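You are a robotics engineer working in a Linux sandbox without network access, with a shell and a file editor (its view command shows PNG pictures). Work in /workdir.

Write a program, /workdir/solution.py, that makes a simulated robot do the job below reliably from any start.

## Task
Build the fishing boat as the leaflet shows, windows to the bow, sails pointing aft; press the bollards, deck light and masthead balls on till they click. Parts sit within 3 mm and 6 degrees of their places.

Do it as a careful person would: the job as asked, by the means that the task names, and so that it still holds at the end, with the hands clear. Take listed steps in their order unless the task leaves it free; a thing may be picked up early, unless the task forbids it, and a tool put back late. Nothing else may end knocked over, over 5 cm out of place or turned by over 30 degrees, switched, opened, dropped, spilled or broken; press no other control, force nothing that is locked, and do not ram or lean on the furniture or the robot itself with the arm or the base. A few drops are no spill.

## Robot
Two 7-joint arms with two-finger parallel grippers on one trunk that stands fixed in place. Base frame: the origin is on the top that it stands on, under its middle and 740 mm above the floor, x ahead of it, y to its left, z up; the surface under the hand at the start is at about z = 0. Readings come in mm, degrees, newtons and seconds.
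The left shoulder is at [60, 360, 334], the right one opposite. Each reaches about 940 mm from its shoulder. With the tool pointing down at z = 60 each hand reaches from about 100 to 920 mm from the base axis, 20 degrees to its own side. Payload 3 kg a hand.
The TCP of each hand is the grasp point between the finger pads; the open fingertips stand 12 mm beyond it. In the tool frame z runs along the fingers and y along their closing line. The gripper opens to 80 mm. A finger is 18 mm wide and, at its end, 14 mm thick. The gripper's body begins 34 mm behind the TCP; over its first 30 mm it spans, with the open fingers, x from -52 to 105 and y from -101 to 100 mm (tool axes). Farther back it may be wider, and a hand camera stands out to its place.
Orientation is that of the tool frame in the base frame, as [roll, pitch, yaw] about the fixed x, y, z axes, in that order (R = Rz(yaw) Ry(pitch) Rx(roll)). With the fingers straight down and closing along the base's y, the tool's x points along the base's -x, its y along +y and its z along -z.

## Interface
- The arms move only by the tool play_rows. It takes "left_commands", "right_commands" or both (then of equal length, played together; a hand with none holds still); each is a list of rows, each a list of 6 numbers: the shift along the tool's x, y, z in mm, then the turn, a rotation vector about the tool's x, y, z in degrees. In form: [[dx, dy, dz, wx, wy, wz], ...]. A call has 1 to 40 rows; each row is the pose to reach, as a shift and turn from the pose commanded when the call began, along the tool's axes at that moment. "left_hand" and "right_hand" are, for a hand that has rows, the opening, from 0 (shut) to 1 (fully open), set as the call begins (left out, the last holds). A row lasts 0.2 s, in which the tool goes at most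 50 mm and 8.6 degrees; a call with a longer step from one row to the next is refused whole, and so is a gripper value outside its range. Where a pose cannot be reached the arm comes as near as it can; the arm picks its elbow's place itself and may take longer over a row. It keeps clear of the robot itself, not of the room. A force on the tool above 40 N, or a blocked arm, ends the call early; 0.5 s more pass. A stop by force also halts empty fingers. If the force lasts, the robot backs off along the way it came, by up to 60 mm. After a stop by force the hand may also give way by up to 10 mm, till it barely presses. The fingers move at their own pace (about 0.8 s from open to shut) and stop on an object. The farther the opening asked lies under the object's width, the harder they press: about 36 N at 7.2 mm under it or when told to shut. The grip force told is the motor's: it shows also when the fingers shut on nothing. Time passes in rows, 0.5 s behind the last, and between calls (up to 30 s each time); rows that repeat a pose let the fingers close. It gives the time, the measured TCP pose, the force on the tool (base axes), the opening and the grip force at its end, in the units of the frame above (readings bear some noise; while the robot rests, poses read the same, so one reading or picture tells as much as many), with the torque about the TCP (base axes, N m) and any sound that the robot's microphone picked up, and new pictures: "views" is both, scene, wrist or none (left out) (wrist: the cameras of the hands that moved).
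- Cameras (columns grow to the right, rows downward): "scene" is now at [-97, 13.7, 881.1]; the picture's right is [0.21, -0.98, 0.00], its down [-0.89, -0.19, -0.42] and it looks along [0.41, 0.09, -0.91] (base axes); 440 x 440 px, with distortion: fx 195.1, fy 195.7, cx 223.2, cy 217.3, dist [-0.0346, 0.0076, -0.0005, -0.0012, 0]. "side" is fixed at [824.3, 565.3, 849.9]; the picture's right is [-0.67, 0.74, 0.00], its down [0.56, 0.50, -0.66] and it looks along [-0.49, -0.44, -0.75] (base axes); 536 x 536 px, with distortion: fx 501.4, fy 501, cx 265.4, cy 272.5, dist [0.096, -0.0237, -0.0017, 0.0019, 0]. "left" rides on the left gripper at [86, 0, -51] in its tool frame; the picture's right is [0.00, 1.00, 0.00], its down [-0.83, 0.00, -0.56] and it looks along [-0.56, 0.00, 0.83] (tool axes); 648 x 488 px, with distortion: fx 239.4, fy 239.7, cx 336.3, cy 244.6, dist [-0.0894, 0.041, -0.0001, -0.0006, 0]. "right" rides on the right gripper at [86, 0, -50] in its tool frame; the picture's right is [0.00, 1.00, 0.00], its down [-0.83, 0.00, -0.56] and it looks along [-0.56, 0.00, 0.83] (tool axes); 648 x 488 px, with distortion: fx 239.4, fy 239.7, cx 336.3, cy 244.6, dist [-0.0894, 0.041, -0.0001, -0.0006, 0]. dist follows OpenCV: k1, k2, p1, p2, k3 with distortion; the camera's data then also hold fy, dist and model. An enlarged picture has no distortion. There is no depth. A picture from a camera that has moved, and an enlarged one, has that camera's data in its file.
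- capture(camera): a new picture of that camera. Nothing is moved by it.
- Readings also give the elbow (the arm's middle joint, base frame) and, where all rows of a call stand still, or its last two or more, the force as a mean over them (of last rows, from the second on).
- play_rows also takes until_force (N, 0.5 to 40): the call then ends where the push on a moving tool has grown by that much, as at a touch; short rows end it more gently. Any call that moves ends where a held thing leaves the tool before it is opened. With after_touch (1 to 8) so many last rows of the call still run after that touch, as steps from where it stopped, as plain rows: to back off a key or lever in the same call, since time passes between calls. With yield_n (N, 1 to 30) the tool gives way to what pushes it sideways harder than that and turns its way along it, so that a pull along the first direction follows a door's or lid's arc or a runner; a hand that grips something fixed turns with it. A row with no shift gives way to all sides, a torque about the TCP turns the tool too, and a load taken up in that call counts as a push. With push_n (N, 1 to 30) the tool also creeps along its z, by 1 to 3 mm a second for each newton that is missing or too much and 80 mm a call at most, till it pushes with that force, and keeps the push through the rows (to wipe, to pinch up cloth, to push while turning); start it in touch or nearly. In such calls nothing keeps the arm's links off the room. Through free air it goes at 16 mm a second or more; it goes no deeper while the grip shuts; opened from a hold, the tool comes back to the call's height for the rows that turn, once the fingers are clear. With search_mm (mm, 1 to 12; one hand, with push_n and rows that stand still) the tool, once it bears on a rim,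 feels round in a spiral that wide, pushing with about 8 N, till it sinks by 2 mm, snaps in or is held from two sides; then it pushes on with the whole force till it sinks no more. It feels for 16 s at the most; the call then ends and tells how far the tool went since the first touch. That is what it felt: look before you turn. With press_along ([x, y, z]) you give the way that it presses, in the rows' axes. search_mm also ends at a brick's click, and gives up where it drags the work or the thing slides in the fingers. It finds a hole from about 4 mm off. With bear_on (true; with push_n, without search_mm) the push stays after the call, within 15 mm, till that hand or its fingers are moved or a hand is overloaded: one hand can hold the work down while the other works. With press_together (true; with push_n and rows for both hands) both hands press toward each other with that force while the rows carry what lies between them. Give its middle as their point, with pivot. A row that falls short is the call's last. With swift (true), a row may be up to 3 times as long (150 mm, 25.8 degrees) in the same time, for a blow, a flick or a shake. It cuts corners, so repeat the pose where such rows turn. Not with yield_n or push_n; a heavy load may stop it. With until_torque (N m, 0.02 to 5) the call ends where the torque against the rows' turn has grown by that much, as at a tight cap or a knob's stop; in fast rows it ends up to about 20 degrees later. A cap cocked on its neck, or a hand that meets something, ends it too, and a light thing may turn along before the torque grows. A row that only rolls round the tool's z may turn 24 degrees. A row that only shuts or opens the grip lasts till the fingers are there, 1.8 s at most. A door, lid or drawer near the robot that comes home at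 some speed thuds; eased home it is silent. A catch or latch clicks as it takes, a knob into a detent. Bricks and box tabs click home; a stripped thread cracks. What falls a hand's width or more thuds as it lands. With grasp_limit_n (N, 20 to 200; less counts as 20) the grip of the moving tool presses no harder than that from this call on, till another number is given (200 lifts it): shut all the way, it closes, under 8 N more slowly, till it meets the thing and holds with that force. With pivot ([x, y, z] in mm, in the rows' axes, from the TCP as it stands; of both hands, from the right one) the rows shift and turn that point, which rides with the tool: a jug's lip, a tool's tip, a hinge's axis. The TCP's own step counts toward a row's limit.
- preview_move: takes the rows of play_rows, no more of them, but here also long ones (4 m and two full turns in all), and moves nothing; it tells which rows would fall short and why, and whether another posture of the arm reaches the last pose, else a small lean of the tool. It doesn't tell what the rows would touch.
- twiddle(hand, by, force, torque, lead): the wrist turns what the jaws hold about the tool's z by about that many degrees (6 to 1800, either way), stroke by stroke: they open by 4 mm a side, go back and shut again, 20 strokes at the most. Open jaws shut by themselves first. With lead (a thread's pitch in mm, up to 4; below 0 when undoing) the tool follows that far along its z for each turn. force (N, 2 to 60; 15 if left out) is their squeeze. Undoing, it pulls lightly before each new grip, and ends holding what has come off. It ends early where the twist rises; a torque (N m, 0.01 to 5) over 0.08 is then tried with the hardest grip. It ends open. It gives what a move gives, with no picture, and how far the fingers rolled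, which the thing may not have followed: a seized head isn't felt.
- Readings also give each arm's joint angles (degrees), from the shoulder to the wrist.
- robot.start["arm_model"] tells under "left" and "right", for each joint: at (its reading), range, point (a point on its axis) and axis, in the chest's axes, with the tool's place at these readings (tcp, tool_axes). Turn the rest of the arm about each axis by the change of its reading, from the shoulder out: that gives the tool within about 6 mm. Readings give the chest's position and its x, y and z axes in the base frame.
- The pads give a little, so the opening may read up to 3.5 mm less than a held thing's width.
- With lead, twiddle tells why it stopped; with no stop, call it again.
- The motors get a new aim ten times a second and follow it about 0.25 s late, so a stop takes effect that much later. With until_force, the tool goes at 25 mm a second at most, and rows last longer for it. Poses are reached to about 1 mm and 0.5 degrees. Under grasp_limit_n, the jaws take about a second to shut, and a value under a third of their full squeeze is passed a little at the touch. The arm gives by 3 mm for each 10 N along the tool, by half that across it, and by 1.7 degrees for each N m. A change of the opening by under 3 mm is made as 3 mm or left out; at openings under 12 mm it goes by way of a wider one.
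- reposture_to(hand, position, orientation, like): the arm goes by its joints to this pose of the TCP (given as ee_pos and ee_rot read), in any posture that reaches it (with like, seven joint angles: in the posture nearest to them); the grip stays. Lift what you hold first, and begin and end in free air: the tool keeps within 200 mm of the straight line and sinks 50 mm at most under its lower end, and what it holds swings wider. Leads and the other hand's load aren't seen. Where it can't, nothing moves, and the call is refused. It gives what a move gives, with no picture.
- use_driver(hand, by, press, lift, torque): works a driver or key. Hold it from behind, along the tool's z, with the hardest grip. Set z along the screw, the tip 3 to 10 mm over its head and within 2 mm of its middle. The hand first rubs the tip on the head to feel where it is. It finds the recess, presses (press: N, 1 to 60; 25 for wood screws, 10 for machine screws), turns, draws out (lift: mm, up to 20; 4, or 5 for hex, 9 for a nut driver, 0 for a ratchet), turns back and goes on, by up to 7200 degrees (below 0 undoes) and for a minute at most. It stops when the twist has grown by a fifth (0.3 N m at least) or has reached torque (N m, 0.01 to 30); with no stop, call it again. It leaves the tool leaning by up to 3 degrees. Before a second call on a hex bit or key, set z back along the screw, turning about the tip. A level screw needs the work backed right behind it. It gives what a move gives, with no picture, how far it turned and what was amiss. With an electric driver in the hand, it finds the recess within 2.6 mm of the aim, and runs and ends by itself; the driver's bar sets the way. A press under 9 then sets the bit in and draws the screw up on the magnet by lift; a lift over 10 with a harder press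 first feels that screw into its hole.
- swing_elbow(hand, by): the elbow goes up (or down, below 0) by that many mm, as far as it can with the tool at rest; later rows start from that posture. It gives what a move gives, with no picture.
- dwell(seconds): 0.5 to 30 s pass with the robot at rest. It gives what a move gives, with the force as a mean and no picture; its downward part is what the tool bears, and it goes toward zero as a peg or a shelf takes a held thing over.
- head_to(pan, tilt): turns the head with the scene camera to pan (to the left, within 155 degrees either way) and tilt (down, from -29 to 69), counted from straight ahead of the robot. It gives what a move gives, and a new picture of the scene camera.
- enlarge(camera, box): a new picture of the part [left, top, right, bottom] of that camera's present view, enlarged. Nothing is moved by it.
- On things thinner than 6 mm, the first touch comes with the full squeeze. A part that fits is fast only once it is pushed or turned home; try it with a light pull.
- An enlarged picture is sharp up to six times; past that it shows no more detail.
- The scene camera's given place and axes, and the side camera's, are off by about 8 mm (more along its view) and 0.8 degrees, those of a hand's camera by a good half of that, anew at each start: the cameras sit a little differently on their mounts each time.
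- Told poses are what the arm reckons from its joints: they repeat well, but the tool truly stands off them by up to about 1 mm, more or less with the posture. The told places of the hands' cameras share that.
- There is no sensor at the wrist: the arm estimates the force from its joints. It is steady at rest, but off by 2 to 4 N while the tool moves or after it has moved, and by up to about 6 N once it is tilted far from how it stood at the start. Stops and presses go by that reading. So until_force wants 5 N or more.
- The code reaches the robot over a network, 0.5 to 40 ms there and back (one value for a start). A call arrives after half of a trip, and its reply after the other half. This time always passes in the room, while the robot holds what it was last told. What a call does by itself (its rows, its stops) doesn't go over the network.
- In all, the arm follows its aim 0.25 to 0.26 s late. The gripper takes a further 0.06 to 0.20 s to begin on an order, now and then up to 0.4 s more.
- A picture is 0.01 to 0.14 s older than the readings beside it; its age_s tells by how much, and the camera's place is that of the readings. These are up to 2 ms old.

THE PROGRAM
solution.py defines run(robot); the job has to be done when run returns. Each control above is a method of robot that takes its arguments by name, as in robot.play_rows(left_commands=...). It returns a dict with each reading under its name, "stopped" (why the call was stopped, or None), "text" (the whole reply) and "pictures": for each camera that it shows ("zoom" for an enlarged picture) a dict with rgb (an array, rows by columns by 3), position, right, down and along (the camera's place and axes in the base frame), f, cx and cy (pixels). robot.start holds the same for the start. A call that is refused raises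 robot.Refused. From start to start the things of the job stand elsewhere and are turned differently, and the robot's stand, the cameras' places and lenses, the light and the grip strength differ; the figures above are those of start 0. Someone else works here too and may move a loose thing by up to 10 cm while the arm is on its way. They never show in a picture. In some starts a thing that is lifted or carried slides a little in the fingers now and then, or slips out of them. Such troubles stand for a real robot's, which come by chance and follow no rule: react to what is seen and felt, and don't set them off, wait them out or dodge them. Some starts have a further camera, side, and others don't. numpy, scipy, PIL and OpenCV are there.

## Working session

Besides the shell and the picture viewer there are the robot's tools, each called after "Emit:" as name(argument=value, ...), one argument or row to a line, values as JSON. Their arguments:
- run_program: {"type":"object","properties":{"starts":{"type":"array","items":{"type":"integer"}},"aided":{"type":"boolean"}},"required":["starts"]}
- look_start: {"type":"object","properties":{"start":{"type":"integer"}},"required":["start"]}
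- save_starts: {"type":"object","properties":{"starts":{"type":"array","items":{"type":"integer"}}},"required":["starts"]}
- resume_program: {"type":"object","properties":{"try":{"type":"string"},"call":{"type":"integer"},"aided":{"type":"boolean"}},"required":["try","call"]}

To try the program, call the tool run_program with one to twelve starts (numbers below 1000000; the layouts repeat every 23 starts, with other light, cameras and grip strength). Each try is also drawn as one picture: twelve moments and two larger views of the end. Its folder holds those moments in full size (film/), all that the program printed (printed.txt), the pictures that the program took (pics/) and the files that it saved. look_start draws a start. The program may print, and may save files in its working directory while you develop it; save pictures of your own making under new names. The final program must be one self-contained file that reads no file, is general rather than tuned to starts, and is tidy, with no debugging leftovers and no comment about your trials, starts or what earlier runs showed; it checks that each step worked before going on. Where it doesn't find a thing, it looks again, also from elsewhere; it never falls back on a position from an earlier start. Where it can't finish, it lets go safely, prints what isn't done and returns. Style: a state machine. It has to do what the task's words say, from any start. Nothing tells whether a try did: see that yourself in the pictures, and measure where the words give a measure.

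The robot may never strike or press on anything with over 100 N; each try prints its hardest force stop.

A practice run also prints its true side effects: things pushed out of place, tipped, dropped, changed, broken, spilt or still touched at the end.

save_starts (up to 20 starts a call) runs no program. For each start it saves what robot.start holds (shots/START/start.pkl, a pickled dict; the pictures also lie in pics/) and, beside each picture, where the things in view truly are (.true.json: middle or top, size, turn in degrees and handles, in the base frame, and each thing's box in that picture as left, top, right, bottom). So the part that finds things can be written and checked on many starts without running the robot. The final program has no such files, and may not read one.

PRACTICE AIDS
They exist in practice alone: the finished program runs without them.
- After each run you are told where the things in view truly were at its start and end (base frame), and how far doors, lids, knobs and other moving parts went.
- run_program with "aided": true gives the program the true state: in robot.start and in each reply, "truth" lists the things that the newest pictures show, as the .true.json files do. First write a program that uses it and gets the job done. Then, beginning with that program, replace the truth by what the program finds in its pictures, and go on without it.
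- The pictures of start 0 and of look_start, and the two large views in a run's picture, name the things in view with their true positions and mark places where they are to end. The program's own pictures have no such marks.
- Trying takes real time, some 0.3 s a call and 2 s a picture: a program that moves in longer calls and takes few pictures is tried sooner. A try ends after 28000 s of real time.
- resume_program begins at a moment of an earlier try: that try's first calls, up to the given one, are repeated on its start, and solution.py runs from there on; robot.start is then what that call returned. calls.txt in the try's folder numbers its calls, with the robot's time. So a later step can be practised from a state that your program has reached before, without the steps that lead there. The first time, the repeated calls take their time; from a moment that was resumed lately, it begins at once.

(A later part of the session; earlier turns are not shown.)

```bash
cd /workdir && cat src/e_arm.py src/f_world.py
```

```text
# ---------------------------------------------------------------- the arms' kinematics

UPPER_ARM = np.array([82.5, 0.0, 316.0])
FOREARM = np.array([-82.5, 0.0, 384.0])
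WRIST_TO_TOOL = np.array([-88.0, 0.0, 207.0])
FINGERS_DOWN = np.diag([-1.0, 1.0, -1.0])
CAMERA_MOUNT = frame([86, 0, -51], rotation=spin([0, -34, 0]) @ spin([0, 0, 90]))
TOOL = 6
FINGERTIP = 12.0

# The right arm as rods of spheres: link, the rod's two ends in that link's axes, radius, room that it must keep.
ARM_RODS = [
    (0, (0, 0, -190), (0, 0, -120), 60, 0), (0, (0, -10, -80), (0, -78, 0), 58, 0),
    (1, (0, 78, 0), (0, 10, 80), 58, 0), (1, (0, 0, 120), (0, 0, 190), 58, 8),
    (2, (0, 0, 215), (35, 20, 270), 58, 10), (2, (82, 20, 316), (82, 62, 316), 56, 10),
    (3, (0, -20, 0), (0, -62, 0), 56, 10), (3, (-40, -25, 45), (-82, 0, 100), 58, 10),
    (4, (0, 0, -250), (0, 10, -210), 58, 10), (4, (0, 50, -185), (0, 55, -175), 45, 10),
    (4, (0, 76, -150), (0, 94, -45), 34, 10), (4, (0, 45, 0), (0, 82, 0), 50, 10),
    (5, (0, 0, 0), (-45, 0, 0), 50, 8), (5, (-88, 0, -42), (-88, 0, 25), 47, 8),
    (6, (0, 0, -145), (0, 0, -130), 46, 6), (6, (0, 50, -122), (0, 70, -118), 20, 4),
    (6, (-12, -40, -127), (-9, -66, -123), 24, 6), (6, (12, -40, -127), (9, -66, -123), 24, 6),
    (6, (0, -80, -98), (0, 80, -98), 23, 3), (6, (0, -81, -76), (0, 81, -76), 23, 3),
    (6, (0, -82, -55), (0, 82, -55), 21, 2), (6, (-10, -93, -42), (-10, 93, -42), 8, 2),
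    (6, (10, -93, -42), (10, 93, -42), 8, 2), (6, (-42, -10, -50), (-42, 10, -50), 12, 2),
    (6, (-40, 0, -60), (-40, 0, -72), 18, 2), (6, (35, 0, -97), (72, 0, -70), 10, 4),
    (6, (87, -4, -55), (87, 4, -55), 21, 4),
]
# One finger's spheres (x, y from the pad's face, z, radius).
FINGER_SPHERES = np.array([(x, y, z, 3) for x in (-6, 0, 6) for y in (3, 11) for z in (-3, 3, 9)]
                          + [(x, y, z, 6.5) for x in (-4, 4) for y, z in ((12, -9), (16, -16), (19, -23), (19, -30))])


def finger_shape():
    """One finger as its camera sees it, the pad's face at y = 0."""
    side = [(8.8, -5.1), (8.8, 8.7), (7.9, 10.8), (5.8, 11.7)]
    outline = side + [(-x, z) for x, z in side[::-1]]
    stem = np.array([rectangle(18, 7.3, -5.1, 0, 11.9), rectangle(21, 13.7, -22.4, 0, 18.9),
                     rectangle(21, 13.7, -35, 0, 18.9)])
    return Shape([plate(outline, 0, 9.5)], plain=[plate(outline, 9.5, 14.3), stem], step=0.5)


FINGER = finger_shape()
PALM = Shape(plain=[block(40, 202, -120, -34)])


def finger_poses(opening):
    return [frame(yaw=yaw) @ frame([0, opening / 2, 0]) for yaw in (0, 180)]


def turns(axis, degrees):
    """Rotation matrices about the y (1) or z (2) axis for an array of angles."""
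    angle = np.radians(degrees)
    out = np.zeros(angle.shape + (3, 3))
    a, b = (axis + 1) % 3, (axis + 2) % 3
    out[..., axis, axis] = 1
    out[..., a, a] = out[..., b, b] = np.cos(angle)
    out[..., b, a], out[..., a, b] = np.sin(angle), -np.sin(angle)
    return out


def tool_pose(xyz, yaw, tilt=0.0):
    """The tool with its fingers down, turned about the vertical; a positive tilt lifts its camera."""
    return frame(xyz, yaw) @ frame(rotation=FINGERS_DOWN @ spin([0, tilt, 0]))


class Arm:
    """Forward and inverse kinematics of one arm; joint angles in degrees, one posture to a row."""

    def __init__(self, name, start):
        model = start["arm_model"][name]
        self.name = name
        self.side = np.sign(model["axis"][0][2])
        self.shoulder = np.round(np.add(start["chest position"], model["point"][0]))
        self.low, self.high = np.array(model["range"], float).T
        self.spheres = np.array([
            (link, *(centre * [1, self.side, 1]), radius, room) for link, a, b, radius, room in ARM_RODS
            for centre in np.linspace(a, b, 1 + math.ceil(math.dist(a, b) / (0.9 * radius)))])

    def hand_spheres(self, opening):
        """Rows of (link, x, y, z, radius, room to keep) for the hand with its fingers."""
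        fingers = [np.c_[np.full(len(FINGER_SPHERES), TOOL), carry(pose, FINGER_SPHERES[:, :3]),
                         FINGER_SPHERES[:, 3], np.ones(len(FINGER_SPHERES))] for pose in finger_poses(opening)]
        return np.concatenate([self.spheres[self.spheres[:, 0] == TOOL], *fingers])

    def body_spheres(self, opening):
        return np.concatenate([self.spheres[self.spheres[:, 0] < TOOL], self.hand_spheres(opening)])

    def centres(self, q, spheres):
        """Where the spheres are (n, spheres, 3) in the postures q."""
        axes, origins = self.links(q)
        out = np.empty((len(axes), len(spheres), 3))
        for k in range(7):
            own = spheres[:, 0] == k
            out[:, own] = spheres[own, 1:4] @ axes[:, k].transpose(0, 2, 1) + origins[:, k, None]
        return out

    def links(self, q):
        """Axes (n, 7, 3, 3) and origins (n, 7, 3) of the links behind the seven joints; the last is the tool."""
        q = np.atleast_2d(q)
        axes = [turns(2, self.side * q[:, 0])]
        for k in range(1, 7):
            axes.append(axes[-1] @ (turns(1, q[:, k]) if k % 2 else turns(2, self.side * q[:, k])))
        shoulder = np.tile(self.shoulder, (len(q), 1))
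        elbow = shoulder + axes[2] @ UPPER_ARM
        wrist = elbow + axes[3] @ FOREARM
        origins = [shoulder, shoulder, shoulder, elbow, wrist, wrist, wrist + axes[5] @ WRIST_TO_TOOL]
        return np.stack(axes, 1), np.stack(origins, 1)

    def tool(self, q):
        axes, origins = self.links(q)
        return frame(origins[0, 6], rotation=axes[0, 6])

    def slack(self, q):
        """How far the joint nearest to an end is from it."""
        return np.minimum(q - self.low, self.high - q).min(-1)

    def postures(self, poses, step=4.0):
        """All postures for the tool poses, the last joint taken in steps: (index of the pose, posture)."""
        last = np.arange(self.low[6] + step, self.high[6], step)
        index = np.repeat(np.arange(len(poses)), len(last))
        q7 = np.tile(last, len(poses))
        axes6 = poses[index, :3, :3] @ turns(2, -self.side * q7)
        reach = poses[index, :3, 3] - axes6 @ WRIST_TO_TOOL - self.shoulder
        upper, fore = np.linalg.norm(UPPER_ARM), np.linalg.norm(FOREARM)
        crook = math.degrees(math.atan2(UPPER_ARM[0], UPPER_ARM[2]) - math.atan2(FOREARM[0], FOREARM[2]))
        with np.errstate(invalid="ignore"):
            q4 = crook + np.degrees(np.arccos((np.sum(reach ** 2, 1) - upper ** 2 - fore ** 2) / (2 * upper * fore)))
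            in4 = turns(1, -q4) @ UPPER_ARM + FOREARM
            in6 = np.einsum("nij,ni->nj", axes6, reach)
            roll = np.degrees(np.arcsin(-in6[:, 1] / in4[:, 0]))
        found = []
        for q5 in (roll, wrap(180 - roll)):
            q6 = np.degrees(np.arctan2(in4[:, 0] * np.cos(np.radians(q5)), in4[:, 2]) - np.arctan2(in6[:, 0], in6[:, 2]))
            axes3 = axes6 @ turns(1, -q6) @ turns(2, -q5) @ turns(1, -q4)
            for way in (1, -1):
                q1 = np.degrees(np.arctan2(way * axes3[:, 1, 2], way * axes3[:, 0, 2]))
                q2 = way * np.degrees(np.arccos(np.clip(axes3[:, 2, 2], -1, 1)))
                q3 = np.degrees(np.arctan2(way * axes3[:, 2, 1], -way * axes3[:, 2, 0]))
                found.append(np.c_[self.side * q1, q2, self.side * q3, q4, self.side * q5, wrap(q6 - 70) + 70, q7])
        found = np.concatenate(found)
        possible = self.slack(found) > 0
        return np.tile(index, 4)[possible], found[possible]

    def follow(self, q, poses):
        """The postures that the least joint motion leads to, from q to nearby poses; NaN where there is none."""
        q = np.array(q, float, ndmin=2)
        for _ in range(5):
            axes, origins = self.links(q)
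            tool = origins[:, 6]
            spins = np.stack([axes[:, k, :, 1] if k % 2 else self.side * axes[:, k, :, 2] for k in range(7)], 1)
            jacobian = np.concatenate([np.cross(spins, tool[:, None] - origins), 200 * spins], 2).transpose(0, 2, 1)
            miss = np.c_[poses[..., :3, 3] - tool,
                         100 * np.cross(axes[:, 6], poses[..., :3, :3], axisa=-2, axisb=-2).sum(1)]
            damped = jacobian @ jacobian.transpose(0, 2, 1) + 25 * np.eye(6)
            q = q + np.degrees(np.einsum("nij,ni->nj", jacobian, np.linalg.solve(damped, miss[..., None])[..., 0]))
        q[~(np.linalg.norm(miss, axis=1) < 1.0)] = np.nan
        return q


# ---------------------------------------------------------------- what stands in the arms' way

TRAVEL_ROOM = 20.0                                      # kept free round a travelling arm
LEVERS = np.array([11, 11, 8, 9, 4, 4, 1.8])            # about how many mm a degree of each joint moves the hand


@dataclass(eq=False)
class Thing:
    """Something in the scene. `local` is its pose on its parent, or None while its place is unknown."""

    kind: Kind
    local: np.ndarray = None
    parent: "Thing" = None
    evidence: float = 0.0       # how many edge points bore out its pose

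    @property
    def shape(self):
        return self.kind.shape

    @property
    def pose(self):
        if self.parent is None or self.local is None:
            return self.local
        return None if self.parent.pose is None else self.parent.pose @ self.local

    def put(self, pose, parent=None):
        self.local, self.parent = pose if parent is None else inverse(parent.pose) @ pose, parent


def fixture(solids, pose=np.eye(4)):
    return Thing(Kind(Shape(plain=solids, grain=5)), pose)


def separation(a, a_radii, b, b_radii):
    """The gaps (n, i, j) between two sets of spheres whose centres are (n, i, 3) and (n or 1, j, 3)."""
    squares = np.sum(a ** 2, -1)[:, :, None] + np.sum(b ** 2, -1)[:, None] - 2 * a @ b.transpose(0, 2, 1)
    return np.sqrt(np.maximum(squares, 0)) - a_radii[:, None] - b_radii


class World:
    """The robot, the room and the things on the table, as far as they are known."""

    def __init__(self, start):
        self.arms = [Arm(name, start) for name in ("right", "left")]
        self.postures, self.openings = {}, {}
        head = np.asarray(start["pictures"]["scene"]["position"], float)
        post = np.linspace(circle(22, 100, count=12), circle(40, head[2], head[0], head[1], count=12), 4)
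        self.bases = {arm: fixture([lathe([(74, 0), (70, 70), (58, 140)]), block(165, 194, 0, 20, -72),
                                    block(150, 150, 0, 85, -55)], frame(arm.shoulder * [1, 1, 0])) for arm in self.arms}
        self.fixtures = [*self.bases.values(),
                         fixture([lathe([(50, 0), (50, 45), (36, 88)]), block(170, 60, 84, 110, -9), post[:3]])]
        self.head = fixture([post[2:], block(160, 160, head[2] - 80, head[2] + 80, head[0], head[1])])
        self.hull, self.rack, self.leaflet = Thing(HULL), Thing(RACK), Thing(LEAFLET)
        self.parts = {step: Thing(step.kind, frame(step.racked), self.rack) if step.racked else Thing(step.kind)
                      for step in STEPS}
        self.clutter = []
        self.table = np.array([[-100.0, -600.0], [750.0, 600.0]])    # its near right and far left corners
        self.unknown = 230.0                                         # things not yet seen may stand this high

    def things(self, skip=()):
        every = [self.head, *self.fixtures, *self.clutter, self.hull, self.rack, self.leaflet, *self.parts.values()]
        return [thing for thing in every if thing not in skip and thing.pose is not None]

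    def riders(self, thing):
        """The thing and all that it carries."""
        return [thing, *(rider for part in self.parts.values() if part.parent is thing for rider in self.riders(part))]

    def other(self, arm):
        return self.arms[1 - self.arms.index(arm)]

    def on_table(self, points, inset=0.0):
        return np.all((points[..., :2] > self.table[0] + inset) & (points[..., :2] < self.table[1] - inset), -1)

    def screens(self, skip=()):
        """The things as (shape, pose)."""
        return [(thing.shape, thing.pose) for thing in self.things([self.head, *skip])]

    def beads(self, arm, with_hand=True):
        """An arm as it stands, as a screen."""
        spheres = arm.spheres[with_hand | (arm.spheres[:, 0] < TOOL - 1)]
        return Beads(arm.centres(self.postures[arm], spheres)[0], spheres[:, 4]), np.eye(4)

    def clearance(self, points, reach, skip=()):
        """The distance from each point to the nearest thing, up to the reach."""
        reach = np.full(len(points), float(reach))
        return np.min([reach, *(thing.shape.distance(carry(inverse(thing.pose), points), reach)
                                for thing in self.things(skip))], 0)

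    def room(self, centres, radii, skip=()):
        """The gap from each sphere to the table, the walls at its far and left edges, and the things."""
        points, radii = centres.reshape(-1, 3), np.broadcast_to(radii, centres.shape[:-1]).ravel()
        room = np.minimum(points[:, 2] - self.unknown, (self.table[1] - points[:, :2]).min(1))
        reach = radii + TRAVEL_ROOM
        lowest = points[:, 2] - reach
        for thing in self.things(skip):
            pose = thing.pose
            near = np.flatnonzero(lowest < carry(pose, thing.shape.corners)[:, 2].max())
            if len(near):
                found = thing.shape.distance(carry(inverse(pose), points[near]), reach[near])
                room[near] = np.minimum(room[near], found)
        return np.minimum(room - radii, TRAVEL_ROOM).reshape(centres.shape[:-1])

    def hand_room(self, arm, poses, opening, skip=()):
        """The room that the hand alone has at each of the tool poses; below 0 it would touch."""
        spheres = arm.hand_spheres(opening)
        centres = spheres[:, 1:4] @ poses[:, :3, :3].transpose(0, 2, 1) + poses[:, None, :3, 3]
        return self.room(centres, spheres[:, 4] + spheres[:, 5], skip).min(1)

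    def arm_room(self, arm, q, spheres, skip=(), idle=None):
        """The room that the spheres have in each posture, the other arm as it stands or in the posture `idle`."""
        link, radii = spheres[:, 0], spheres[:, 4] + spheres[:, 5]
        centres = arm.centres(q, spheres)
        room = np.full(centres.shape[:2], TRAVEL_ROOM)
        room[:, link > 1] = self.room(centres[:, link > 1], radii[link > 1], skip)
        other = self.other(arm)
        bulk = other.spheres[other.spheres[:, 4] > 15]
        beside = other.centres(self.postures[other] if idle is None else idle, bulk)
        big = (spheres[:, 4] > 6) | (spheres[:, 5] == 0)
        room = np.minimum(room.min(1), separation(centres[:, big], radii[big], beside, bulk[:, 4] + 15).min((1, 2)))
        upper, fore, hand = link < 3, link == 4, big & (link == TOOL)
        wrist = big & (link > 3) & ((link > 4) | (spheres[:, 3] > -100))
        folds = [(self.table[1, 1] - centres[:, link < 2, 1] - radii[link < 2]).min(1),
                 separation(centres[:, wrist], radii[wrist], centres[:, upper], spheres[upper, 4]).min((1, 2)),
                 separation(centres[:, hand], spheres[hand, 4], centres[:, fore], spheres[fore, 4] - 4).min((1, 2))]
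        folds = np.min(folds, 0)
        return np.where(folds < 0, np.minimum(folds, room), room)


def find_route(world, arm, goal, spheres, skip=()):
    """Postures that lead from where the arm stands to the goal, straight in the joints; None if none are found."""
    ends = np.array([world.postures[arm], goal])
    tools = np.array([arm.tool(q) for q in ends])
    end_room = world.arm_room(arm, ends, spheres, skip)
    random = np.random.default_rng(0)

    def passable(q):
        away = np.linalg.norm(arm.links(q)[1][:, TOOL, None] - tools[:, :3, 3], axis=2)
        needed = np.minimum((end_room - 1.5 + 0.15 * away).min(1), TRAVEL_ROOM - 1.5)
        return world.arm_room(arm, q, spheres, skip) >= needed

    def clear(a, b):
        line = np.linspace(a, b, 3 + int(np.abs(a - b) @ LEVERS / 25))
        return passable(line[2::5]).all() and passable(line).all()

    def detours(count, scatter):
        near = []
        for q, tool in zip(ends, tools):
            moves = random.normal(0, scatter, (count, 3)) + np.linspace(0, 240, count + 1)[1:, None] * UP
            q = np.tile(q, (count, 1))
            for share in (0.25, 0.5, 0.75, 1.0):
                q = arm.follow(q, np.array([shifted(tool, share * move) for move in moves]))
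            near.append(q[arm.slack(q) > 2])
        pool = np.concatenate([ends, *near])
        a, b = pool[random.integers(len(pool), size=(2, 2 * count))]
        mixed = a + (b - a) * random.random(a.shape).round(1) + random.normal(0, scatter / 4, a.shape)
        found = np.concatenate([*near, np.clip(mixed, arm.low + 5, arm.high - 5)])
        return found[passable(found)]

    nodes, tried = ends, {}
    for count, scatter in ((0, 0), (5, 0), (12, 40), (20, 80), (30, 120), (40, 160)):
        if count:
            nodes = np.concatenate([nodes, detours(count, scatter)])
        apart = np.abs(nodes[:, None] - nodes)
        cost = 25 + apart.max(2) + apart @ LEVERS / 20
        for (a, b), usable in tried.items():
            cost[a, b] *= usable
        for _ in range(150):
            before = dijkstra(cost, indices=1, return_predecessors=True)[1]
            if before[0] < 0:
                break
            path = [0]
            while path[-1] != 1:
                path.append(before[path[-1]])
            for a, b in itertools.pairwise(path):
                if (a, b) not in tried:
                    tried[a, b] = tried[b, a] = clear(nodes[a], nodes[b])
                if not tried[a, b]:
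                    cost[a, b] = cost[b, a] = 0
                    break
            else:
                return nodes[path[1:]]
    return None
```

```bash
cd /workdir && cat src/g_plan.py src/h_hand.py
```

```text
# ---------------------------------------------------------------- choosing hand, grip and postures

APPROACH = 70.0         # an empty hand comes and goes along its fingers, this far
HOVER = 25.0            # a held part waits this high over its peg
PICK_PLAY, RELEASE_PLAY = 12.0, 7.0     # how much wider than the part the fingers open
TILTS = (0, *(way * tilt for tilt in (15, 28, 40, 50, 62, 75, 90, 105, 120, 135, 150) for way in (1, -1)), 180)


@dataclass
class Reach:
    """A tool pose that an arm can take, with the posture from which it goes there in a straight line."""

    arm: Arm
    cost: float
    index: int
    pose: np.ndarray
    posture: np.ndarray


@dataclass
class Targets:
    """Poses in which a part may be let go, with their costs and the heights of the ways down to them."""

    poses: np.ndarray
    costs: np.ndarray
    heights: np.ndarray
    aside: bool = False     # they are on the table, not on the boat


@dataclass
class Transfer:
    """How to take a part from where it is to a target. `grip` is the tool's pose in the part's axes."""

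    part: Thing
    targets: Targets
    cost: float
    grip: np.ndarray
    width: float
    pick: Reach
    place: Reach
    idle: np.ndarray


def likenesses(kind):
    """The turns that leave a part looking the same."""
    return np.array([frame(yaw=yaw) for yaw in np.arange(0, 360, kind.period or 15)])


def aligned(kind, pose, like):
    """The pose, turned about its own z as near to `like` as leaves the part looking the same."""
    turn = inverse(pose) @ like
    yaw = math.degrees(math.atan2(turn[1, 0] - turn[0, 1], turn[0, 0] + turn[1, 1]))
    return pose @ frame(yaw=kind.period * round(yaw / kind.period) if kind.period else yaw)


def moved(poses, shifts):
    out = poses.copy()
    out[:, :3, 3] += shifts
    return out


def slant(poses):
    """How far from straight down the fingers point."""
    return np.degrees(np.arccos(np.clip(-poses[..., 2, 2], -1, 1)))


def awkwardness(arm, q):
    tight = np.maximum(25 - np.minimum(q - arm.low, arm.high - q), 0)
    return (np.sum(tight ** 2, -1) / 200 + np.maximum(60 - q[..., 3], 0) / 6
            + np.abs(q[..., 2]) / 45 + np.abs(q[..., 4]) / 70)


class Planner:
    """Finds reaches and transfers that keep clear of the world and of postures that the robot has turned down."""

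    def __init__(self, world):
        self.world = world
        self.refused = {arm: np.zeros((0, 7)) for arm in world.arms}

    def refuse(self, reach):
        self.refused[reach.arm] = np.vstack([self.refused[reach.arm], reach.posture])

    def rests(self, arm):
        """Postures with the hand drawn up out of the way, the best first."""
        q = np.array([(turn, lean, 0, 105, 0, 75 - lean, -45) for turn in (0, -40, 25, -80, 50)
                      for lean in (-45, -25, -5)], float)
        bulk = arm.spheres[arm.spheres[:, 0] > 1]
        return q[self.world.room(arm.centres(q, bulk), bulk[:, 4] + bulk[:, 5]).min(1) >= TRAVEL_ROOM]

    def parking(self, arm, idle):
        """What it costs to bring the other arm into the posture `idle`."""
        return np.abs(idle - self.world.postures[self.world.other(arm)]).max() / 100

    def hand_costs(self, arm, poses, lines, opening, skip):
        """For each tool pose, what its lack of room costs; infinite if the hand can't get in or out."""
        room = self.world.hand_room(arm, poses, opening, skip)
        cost = np.where(room >= 0, 0.0, np.inf)
        for line in lines:
            for share in np.linspace(0, 1, 2 + int(np.linalg.norm(line[0]) / 14))[1:]:
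                alive = np.flatnonzero(np.isfinite(cost))
                if len(alive):
                    room = self.world.hand_room(arm, moved(poses[alive], share * line[alive]), opening, skip)
                    cost[alive] = np.maximum(cost[alive], np.where(room >= 0, 0.4 * (8 - room), np.inf))
        return cost

    def reach(self, arm, poses, costs, lines, opening, skip=(), idle=None, near=None, limit=np.inf):
        """The cheapest of the tool poses from which the arm can follow each of the lines (shifts of the tool).

        The Reach holds the posture at the far end of the first line.
        """
        lines = [np.broadcast_to(line, (len(poses), 3)) for line in lines]
        usable = np.flatnonzero(costs < limit)
        index, q = arm.postures(poses[usable])
        index = usable[index]
        near = self.world.postures[arm] if near is None else near
        cost = costs[index] + awkwardness(arm, q) + np.abs(q - near).max(1) / 120
        tried = np.unique(index)
        if len(tried):
            extra = np.zeros(len(poses))
            extra[tried] = self.hand_costs(arm, poses[tried], [line[tried] for line in lines], opening, skip)
            cost += extra[index]
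        order = np.flatnonzero((cost < limit) & (arm.slack(q) > 5))
        order = order[np.argsort(cost[order])]
        order = np.r_[order[:24], order[24::1 + len(order) // 400]]
        spheres = arm.spheres[arm.spheres[:, 4] > 15]
        for chunk in np.split(order, range(24, len(order), 100)):
            room = self.world.arm_room(arm, q[chunk], spheres, skip, idle) if len(chunk) else np.zeros(0)
            chunk, room = chunk[room >= 0], room[room >= 0]
            ends = []
            for line in lines:
                at = q[chunk]
                for share in np.linspace(0, 1, 2 + int(np.linalg.norm(line[0]) / 30))[1:] if len(chunk) else ():
                    ahead = arm.follow(at, moved(poses[index[chunk]], share * line[index[chunk]]))
                    smooth = (np.abs(ahead - at).max(1) < 16) & (arm.slack(ahead) > 4)
                    at = np.where(smooth[:, None], ahead, at)
                    room = np.minimum(room, np.where(smooth, self.world.arm_room(arm, at, spheres, skip, idle), -1))
                ends.append(at)
            ends = ends[0] if ends else q[chunk]
            fresh = np.all(np.abs(ends[:, None] - self.refused[arm]).max(2) > 20, 1)
            total = np.where((room >= 0) & fresh, cost[chunk] + 0.15 * (TRAVEL_ROOM - room), np.inf)
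            if np.isfinite(total).any():
                best = total.argmin()
                return Reach(arm, total[best], index[chunk[best]], poses[index[chunk[best]]], ends[best])
        return None

    def viewpoint(self, arm, point, distance, slants=(10, 25, 40), skip=(), side=None, idle=None):
        """A reach from which the hand's camera has the point in free view; `side` is the way to look from."""
        sight = CAMERA_MOUNT[:3, 3] + distance * CAMERA_MOUNT[:3, :3] @ unit([0, -0.1, 1])
        options = grid(np.array(slants, float), np.arange(0.0, 360, 20))
        poses = np.array([tool_pose(point, yaw, 28 - angle) @ frame(-sight) for angle, yaw in options])
        eyes = (poses @ CAMERA_MOUNT)[:, :3, 3]
        costs = np.abs(options[:, 0] - slants[0]) / 15
        if side is not None:
            costs += 4 * (1 - unit((eyes - point)[:, :2]) @ unit(side))
        screens = self.world.screens(skip)
        for k, eye in enumerate(eyes):
            if screened(eye, np.array([point], float), screens, 6)[0]:
                costs[k] += 10
        costs += TRAVEL_ROOM - self.world.hand_room(arm, poses, 80)
        return self.reach(arm, poses, costs, [], 80, idle=idle)

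    @staticmethod
    def grips(kind, source):
        """The ways to grip a part that lies at `source`, cheapest first: (cost, grip, width, tool poses)."""
        floor = carry(source, kind.shape.corners)[:, 2].min()
        turned = source @ likenesses(kind)
        found = []
        for (side, width), (rank, hold), offset, tilt, turn in itertools.product(
                enumerate(kind.widths), enumerate(kind.holds), kind.offsets, TILTS, range(0, int(kind.period) or 1, 180)):
            if turn and kind.period < 360:
                continue
            across = frame([0, 0, 0], 90 * side + turn) @ frame([offset, 0, 0])
            grip = across @ tool_pose([0, 0, hold], 0, tilt) @ frame([0, 0, -4])
            tools = turned @ grip
            level = (np.abs(tools[:, 2, 1]) < 0.1) & (slant(tools) < 92)
            if not level.any():
                continue
            first = np.flatnonzero(level)[np.argmin(slant(tools[level]))]
            lowest = carry(tools[first], [(x, 0, z) for x in (-9, 9) for z in (-5, FINGERTIP)])[:, 2].min()
            grip = frame(turned[first, 2, :3] * max(0.0, floor + 1.6 - lowest)) @ grip
            heights = np.arange(*kind.grippable, 0.5)
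            on_pad = carry(inverse(grip) @ across, heights[:, None] * UP)
            overlap = 0.5 * np.sum((np.abs(on_pad[:, 0]) < 8) & (on_pad[:, 2] > -4.5) & (on_pad[:, 2] < 11))
            if overlap >= 5:
                level &= slant(tools) < slant(tools[first]) + 10
                cost = (0.7 * rank + 0.3 * side + abs(offset) / 12 + max(0, 9 - overlap) / 2
                        + slant(tools[first]) / 9 + abs(tilt) / 30)
                found.append((cost, grip, width, (turned @ grip)[level]))
        return sorted(found, key=lambda option: option[0])

    def seats(self, step):
        """The targets on the boat for a step."""
        turns_ = likenesses(step.kind)
        early = np.repeat(np.array(step.early, float), len(turns_))
        poses = np.tile(self.world.hull.pose @ frame(step.seat) @ turns_, (len(step.early), 1, 1))
        return Targets(moved(poses, early[:, None] * UP), early / 12, step.slide + HOVER - early)

    def free_spots(self, part, bare):
        """The targets on the table, out of the bare points, that leave the most room to take the part again."""
        world = self.world
        bare = bare[world.on_table(bare, 90) & (bare[:, 0] > 120)]
        away = np.linalg.norm(bare[:, :2] - part.pose[:2, 3], axis=1)
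        low = world.clearance(bare + 10 * UP, part.shape.radius + 50, [part]) - part.shape.radius
        worth = low + 0.5 * world.clearance(bare + 100 * UP, 150, [part]) - away / 30
        for arm in world.arms:
            worth -= np.maximum(np.abs(np.linalg.norm((bare - arm.shoulder)[:, :2], axis=1) - 500) - 200, 0) / 8
        worth[(low < 12) | (away < 30)] = -np.inf
        rests = [rest @ turn for rest, _ in part.kind.rests if lean_of(rest) < 135
                 for turn in (np.eye(4), frame(yaw=180))[:1 + (lean_of(rest) > 45 and part.kind.period < 360)]]
        poses, costs, most = [], [], worth.max(initial=-np.inf)
        while np.isfinite(worth).any() and len(costs) < 4 * 12 * len(rests):
            spot = bare[worth.argmax()]
            for rest, yaw in itertools.product(rests, range(0, 360, 30)):
                poses.append(frame(spot, yaw) @ rest)
                costs.append((most - worth.max()) / 5 + lean_of(rest) / 8)
            worth[np.linalg.norm(bare - spot, axis=1) < 110] = -np.inf
        return Targets(np.reshape(poses, (-1, 4, 4)), np.array(costs), np.full(len(costs), 40.0), aside=True)

    def placing(self, arm, part, grip, width, targets, idle=None, near=None, limit=np.inf):
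        """The best reach that puts the gripped part on one of the targets."""
        poses = targets.poses @ grip
        costs = np.where((slant(poses) > 95) | (np.abs(poses[:, 2, 1]) > 0.3), np.inf, targets.costs)
        return self.reach(arm, poses, costs, [targets.heights[:, None] * UP, -APPROACH * poses[:, :3, 2]],
                          width + RELEASE_PLAY, [part], idle, near, limit)

    def lift(self, part):
        """How far straight up the part has to go before it is free."""
        return min(part.shape.high[2] + 5, 75.0) if part.parent else 35.0

    def transfer(self, part, targets):
        """The cheapest way to bring the part to one of the targets, or None."""
        best = None
        options = self.grips(part.kind, part.pose)
        rests = {arm: self.rests(self.world.other(arm))[::3] for arm in self.world.arms}
        for choice, (cost, grip, width, tools), arm in itertools.product(range(4), options, self.world.arms):
            if choice >= len(rests[arm]) or (choice and best and best.cost < 16):
                continue
            idle = rests[arm][choice]
            base = cost + 2 * choice + self.parking(arm, idle)
            spare = (best.cost if best else np.inf) - base
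            if spare < 1.5:
                continue
            pick = self.reach(arm, tools, np.zeros(len(tools)), [-APPROACH * tools[:, :3, 2], self.lift(part) * UP],
                              width + PICK_PLAY, [part], idle, limit=spare)
            place = pick and self.placing(arm, part, grip, width, targets, idle, pick.posture, spare - pick.cost)
            if place and pick.cost + place.cost < spare:
                best = Transfer(part, targets, base + pick.cost + place.cost, grip, width, pick, place, idle)
        return best

    def prod(self, arm, part, idle):
        """A reach that puts the shut fingertips on top of a part."""
        top = carry(part.pose, part.shape.high * UP)
        options = grid([0.0, 10.0, -10.0], np.arange(0.0, 360, 15))
        poses = np.array([tool_pose(top, yaw, tilt) @ frame([0, 0, -FINGERTIP]) for tilt, yaw in options])
        return self.reach(arm, moved(poses, 3 * UP), np.abs(options[:, 0]) / 4, [APPROACH * UP], 0, [part], idle)

# ---------------------------------------------------------------- moving and looking

NARROWEST_VIEW = 45.0       # the radius that an enlarged picture covers at least


class Trouble(Exception):
    """Something did not go as planned."""


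class Blocked(Trouble):
    """A move could not be planned, was refused, or did not arrive."""


class Slipped(Trouble):
    """The held part has left the fingers."""

    def __init__(self, hand):
        super().__init__(f"a part slipped out of the {hand.name} hand")
        self.hand = hand


class Hand:
    """One arm with its gripper and camera. Every reply of the robot keeps the world's postures up to date."""

    def __init__(self, robot, world, arm):
        self.robot, self.world, self.arm, self.name = robot, world, arm, arm.name
        self.correction = np.eye(4)     # from the camera's pose as told to its true one
        self.green = TABLE_GREEN        # the table's colour in its latest pictures
        self.load = None                # the part held
        self.grip = None                # the tool's pose in that part's axes
        self.held_width = 0.0           # the opening just after it was gripped
        self.clicked = False            # whether a click was heard since
        self.way_out = None             # while the fingers are among things: the pose to go straight back to
        self.note(robot.start)
        self.mount = inverse(self.pose) @ View(robot.start["pictures"][self.name]).told
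        self.lens = robot.start["pictures"][self.name]

    def note(self, reply):
        self.force = np.array(reply[f"{self.name}_ft_force"], float)
        self.clicked |= any(word in str(reply.get("heard")) for word in ("snap", "click"))
        turn = Rotation.from_euler("xyz", reply[f"{self.name}_ee_rot"], degrees=True)
        self.stand(frame(reply[f"{self.name}_ee_pos"], rotation=turn.as_matrix()))
        self.world.postures[self.arm] = np.array(reply[f"{self.name}_joint angles"], float)
        self.world.openings[self.arm] = float(reply[f"{self.name}_grip_width"])
        if self.load and self.opening < self.held_width - 3.5:
            raise Slipped(self)
        return reply

    def stand(self, pose):
        self.pose = pose
        if self.load:
            self.load.put(pose @ inverse(self.grip))

    @property
    def opening(self):
        return self.world.openings[self.arm]

    def call(self, control, **arguments):
        try:
            return getattr(self.robot, control)(**arguments)
        except self.robot.Refused as refusal:
            raise Blocked(str(refusal)) from refusal

    def spheres(self):
        """The arm with what it holds."""
        spheres = self.arm.body_spheres(self.opening)
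        if not self.load:
            return spheres
        points = carry(inverse(self.grip), self.load.shape.surface(16))
        return np.concatenate([spheres, [(TOOL, *point, 1, 0) for point in points]])

    def travel(self, posture):
        """Goes to a posture along a route that keeps clear of the world."""
        if np.abs(posture - self.world.postures[self.arm]).max() < 5 and gap(self.pose, self.arm.tool(posture)) < 2:
            return
        route = find_route(self.world, self.arm, posture, self.spheres(), [self.load])
        if route is None:
            raise Blocked(f"no free way for the {self.name} arm")
        for goal in route:
            start = self.world.postures[self.arm]
            for q in np.linspace(start, goal, 2 + int(np.abs(goal - start)[:6].max() / 50))[1:]:
                pose = self.arm.tool(q)
                reply = self.note(self.call(
                    "reposture_to", hand=self.name, position=pose[:3, 3].tolist(), like=q.tolist(),
                    orientation=Rotation.from_matrix(pose[:3, :3]).as_euler("xyz", degrees=True).tolist()))
                if gap(self.pose, pose) > 8:
                    raise Blocked(f"the {self.name} arm stopped on its way: {reply['stopped']}")

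    def rows(self, goal, step):
        way = inverse(self.pose) @ goal
        whole = np.r_[way[:3, 3], spin_of(way)]
        count = math.ceil(max(np.linalg.norm(whole[:3]) / step, np.linalg.norm(whole[3:]) / 6, 1))
        return np.linspace(0, whole, min(count, 40) + 1)[1:].tolist()

    def play(self, rows, opening=None, **options):
        options[f"{self.name}_commands"] = rows
        if opening is not None:
            options[f"{self.name}_hand"] = float(np.clip(opening / 80, 0, 1))
        return self.note(self.call("play_rows", **options))

    def glide(self, goal, step=20.0, opening=None, **options):
        """Goes in a straight line, `step` mm a row; tells whether it arrived."""
        self.play(self.rows(goal, step), opening, **options)
        return gap(self.pose, goal) < 2

    def can_glide(self, goal):
        reply = self.call("preview_move", **{f"{self.name}_commands": self.rows(goal, 20)})
        return f"{self.name} hand would fall short" not in reply

    def grasp(self, part, pose, width):
        """Shuts the fingers on a part that lies at that pose; tells whether they hold something of its width."""
        held = inverse(self.pose) @ pose
        self.play([[0.0] * 6], 0)
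        if not -4 < self.opening - width < 3:
            return False
        across = held[1, :3].round() if part.kind.period else np.cross([0, 0, 1], np.cross(held[1, :3], [0, 0, 1]))
        square = Rotation.align_vectors([0, 1, 0], held[:3, :3] @ across)[0].as_matrix()
        middle = carry(held, [0, 0, np.clip(inverse(held)[2, 3], *part.kind.grippable)])
        held = frame(middle * [1, 0, 1], rotation=square) @ frame(-middle) @ held
        self.load, self.grip, self.held_width, self.clicked = part, inverse(held), self.opening, False
        self.stand(self.pose)
        return True

    def release(self, opening):
        self.load = None
        self.play([[0.0] * 6], opening)

    def withdraw(self):
        """Goes straight back out from among things."""
        goal, self.way_out = self.way_out, None
        return goal is None or self.glide(goal, 14)

    def press(self, force, travel):
        """Pushes down by small steps till it hears a click, reaches that force or has sunk that far.

        It gives way to the sideways force that comes from the arm's bending. Returns the greatest force.
        """
        start, at_rest, greatest = self.pose, self.force, 0.0
        for _ in range(20):
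            push = self.force - at_rest
            greatest = max(greatest, push[2])
            if self.clicked or greatest > force or start[2, 3] - self.pose[2, 3] > travel:
                break
            shift = [*(0.15 * push[:2]), -1.4]
            self.play([[*(shift @ self.pose[:3, :3]), 0.0, 0.0, 0.0]])
        ease = 0.4 * max(self.force[2] - at_rest[2], 0) * UP
        self.play([[*(ease @ self.pose[:3, :3]), 0.0, 0.0, 0.0]])
        return greatest

    def look(self, point=None, radius=None):
        """A picture: the camera's whole view, or the part of it within the radius of a base-frame point."""
        if point is None:
            picture = self.call("capture", camera=self.name)["pictures"][self.name]
        else:
            whole = View(self.lens)
            whole.pose = self.pose @ self.mount @ self.correction
            pixels = whole.project(point + max(radius, NARROWEST_VIEW) * np.r_[np.eye(3), -np.eye(3)])
            size = whole.size * np.clip(np.max(np.ptp(pixels, axis=0) / whole.size), 1 / 6, 1)
            corner = np.clip((pixels.min(0) + pixels.max(0) - size) / 2, 0, whole.size - size)
            box = np.r_[corner, corner + size].round().astype(int).tolist()
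            picture = self.call("enlarge", camera=self.name, box=box)["pictures"]["zoom"]
        view = View(picture, self.correction)
        view.tool = view.told @ inverse(self.mount)
        view.robot = [(PALM, view.tool), self.world.beads(self.arm, False), self.world.beads(self.world.other(self.arm)),
                      *((FINGER, view.tool @ pose) for pose in finger_poses(self.opening))]
        self.stand(view.tool)
        return view.balance(self.green)
```

```bash
cd /workdir && python3 - <<'E'
import pickle,re
o=pickle.load(open('runs/019_start11/probe.pkl','rb'))
for h,c,way,az,tilt,roll,op,poses,post,text in o:
    m=re.findall(r'row (\d+): ([^;]*); short by ([\d.]+) mm',text)
    print(h,c,way,az,tilt,roll,op,m[:1],m[-1:], len(m))
print(o[0][-1][:900])
E
```

```text
right (60, -360) 0 -45 40 0 30.4 [('18', "the arm would meet the robot's body", '7.0')] [('18', "the arm would meet the robot's body", '7.0')] 1
right (60, -360) 0 -45 58 0 30.4 [('23', "the arm would meet the robot's body", '7.0')] [('23', "the arm would meet the robot's body", '7.0')] 1
right (60, -360) 0 0 40 0 30.4 [('16', "the arm would meet the robot's body", '4.0')] [('16', "the arm would meet the robot's body", '4.0')] 1
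right (60, -360) 0 0 58 0 30.4 [('25', "the arm would meet the robot's body", '6.0')] [('25', "the arm would meet the robot's body", '6.0')] 1
right (60, -360) 0 45 58 0 30.4 [('22', "the arm would meet the robot's body", '6.0')] [('22', "the arm would meet the robot's body", '6.0')] 1
right (60, -360) 75 -45 58 0 30.4 [('21', "the arm would meet the robot's body", '4.0')] [('21', "the arm would meet the robot's body", '4.0')] 1
right (60, -360) 75 0 40 0 30.4 [('16', "the arm would meet the robot's body", '6.0')] [('16', "the arm would meet the robot's body", '6.0')] 1
right (60, -360) 75 0 58 0 30.4 [('24', "the arm would meet the robot's body", '6.0')] [('24', "the arm would meet the robot's body", '6.0')] 1
right (60, -360) 0 -25 55 -15 30.4 [('20', "the arm would meet the robot's body", '3.0')] [('20', "the arm would meet the robot's body", '3.0')] 1
right (60, -360) 0 -25 55 15 30.4 [('24', "the arm would meet the robot's body", '6.0')] [('24', "the arm would meet the robot's body", '6.0')] 1
right (60, -360) 0 25 55 -15 30.4 [('24', "the arm would meet the robot's body", '5.0')] [('24', "the arm would meet the robot's body", '5.0')] 1
right (60, -360) 0 25 55 15 30.4 [('20', "the arm would meet the robot's body", '4.0')] [('20', "the arm would meet the robot's body", '4.0')] 1
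left (60, -360) 15 0 -22 0 30.4 [('19', "the arm would meet the robot's body", '6.0')] [('19', "the arm would meet the robot's body", '6.0')] 1
left (60, -360) 15 0 0 0 30.4 [('10', 'the arm would meet the other arm', '6.0')] [('10', 'the arm would meet the other arm', '6.0')] 1
left (60, -360) 15 0 25 0 30.4 [('9', "the arm would meet the robot's body", '6.0')] [('9', "the arm would meet the robot's body", '6.0')] 1
left (60, -360) 15 0 58 0 30.4 [('24', "the arm would meet the robot's body", '5.0')] [('24', "the arm would meet the robot's body", '5.0')] 1
left (60, -360) 15 45 -22 0 30.4 [('15', "the arm would meet the robot's body", '6.0')] [('15', "the arm would meet the robot's body", '6.0')] 1
left (60, -360) 15 45 0 0 30.4 [('10', 'the arm would meet the other arm', '6.0')] [('10', 'the arm would meet the other arm', '6.0')] 1
left (60, -360) 15 45 25 0 30.4 [('15', "the arm would meet the robot's body", '5.0')] [('15', "the arm would meet the robot's body", '5.0')] 1
left (60, -360) 15 45 58 0 30.4 [('22', "the arm would meet the robot's body", '7.0')] [('22', "the arm would meet the robot's body", '7.0')] 1
left (60, -360) 75 0 -22 0 30.4 [('18', "the arm would meet the robot's body", '3.0')] [('18', "the arm would meet the robot's body", '3.0')] 1
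left (60, -360) 75 0 0 0 30.4 [('13', "the arm would meet the robot's body", '5.0')] [('13', "the arm would meet the robot's body", '5.0')] 1
left (60, -360) 75 0 25 0 30.4 [('9', "the arm would meet the robot's body", '5.0')] [('9', "the arm would meet the robot's body", '5.0')] 1
left (60, -360) 75 0 58 0 30.4 [('24', "the arm would meet the robot's body", '5.0')] [('24', "the arm would meet the robot's body", '5.0')] 1
left (60, -360) 75 45 -22 0 30.4 [('15', "the arm would meet the robot's body", '4.0')] [('15', "the arm would meet the robot's body", '4.0')] 1
left (60, -360) 75 45 0 0 30.4 [('11', "the arm would meet the robot's body", '4.0')] [('11', "the arm would meet the robot's body", '4.0')] 1
left (60, -360) 75 45 25 0 30.4 [('14', "the arm would meet the robot's body", '6.0')] [('14', "the arm would meet the robot's body", '6.0')] 1
left (60, -360) 60 90 0 0 30.4 [('15', "the arm would meet the robot's body", '4.0')] [('15', "the arm would meet the robot's body", '4.0')] 1
left (60, -360) 75 0 58 0 79.7 [('24', "the arm would meet the robot's body", '6.0')] [('24', "the arm would meet the robot's body", '6.0')] 1
left (0, 0) 0 0 -22 0 30.1 [('23', "the arm would meet the robot's body", '7.0')] [('23', "the arm would meet the robot's body", '7.0')] 1
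left (0, 0) 0 0 0 0 30.1 [('17', "the arm would meet the robot's body", '4.0')] [('17', "the arm would meet the robot's body", '4.0')] 1
left (0, 0) 0 0 25 0 30.1 [('18', "the arm would meet the robot's body", '6.0')] [('18', "the arm would meet the robot's body", '6.0')] 1
left (0, 0) 0 0 58 0 30.1 [('24', "the arm would meet the robot's body", '4.0')] [('24', "the arm would meet the robot's body", '4.0')] 1
right hand would fall short: row 18, 19, 20, 21, 22, 23, 24, 25, 26, 27, 28, 29, 30 (row 18: the arm would meet the robot's body; short by 7.0 mm and 0.0 degrees; no clear posture reaches the last pose from here)
```

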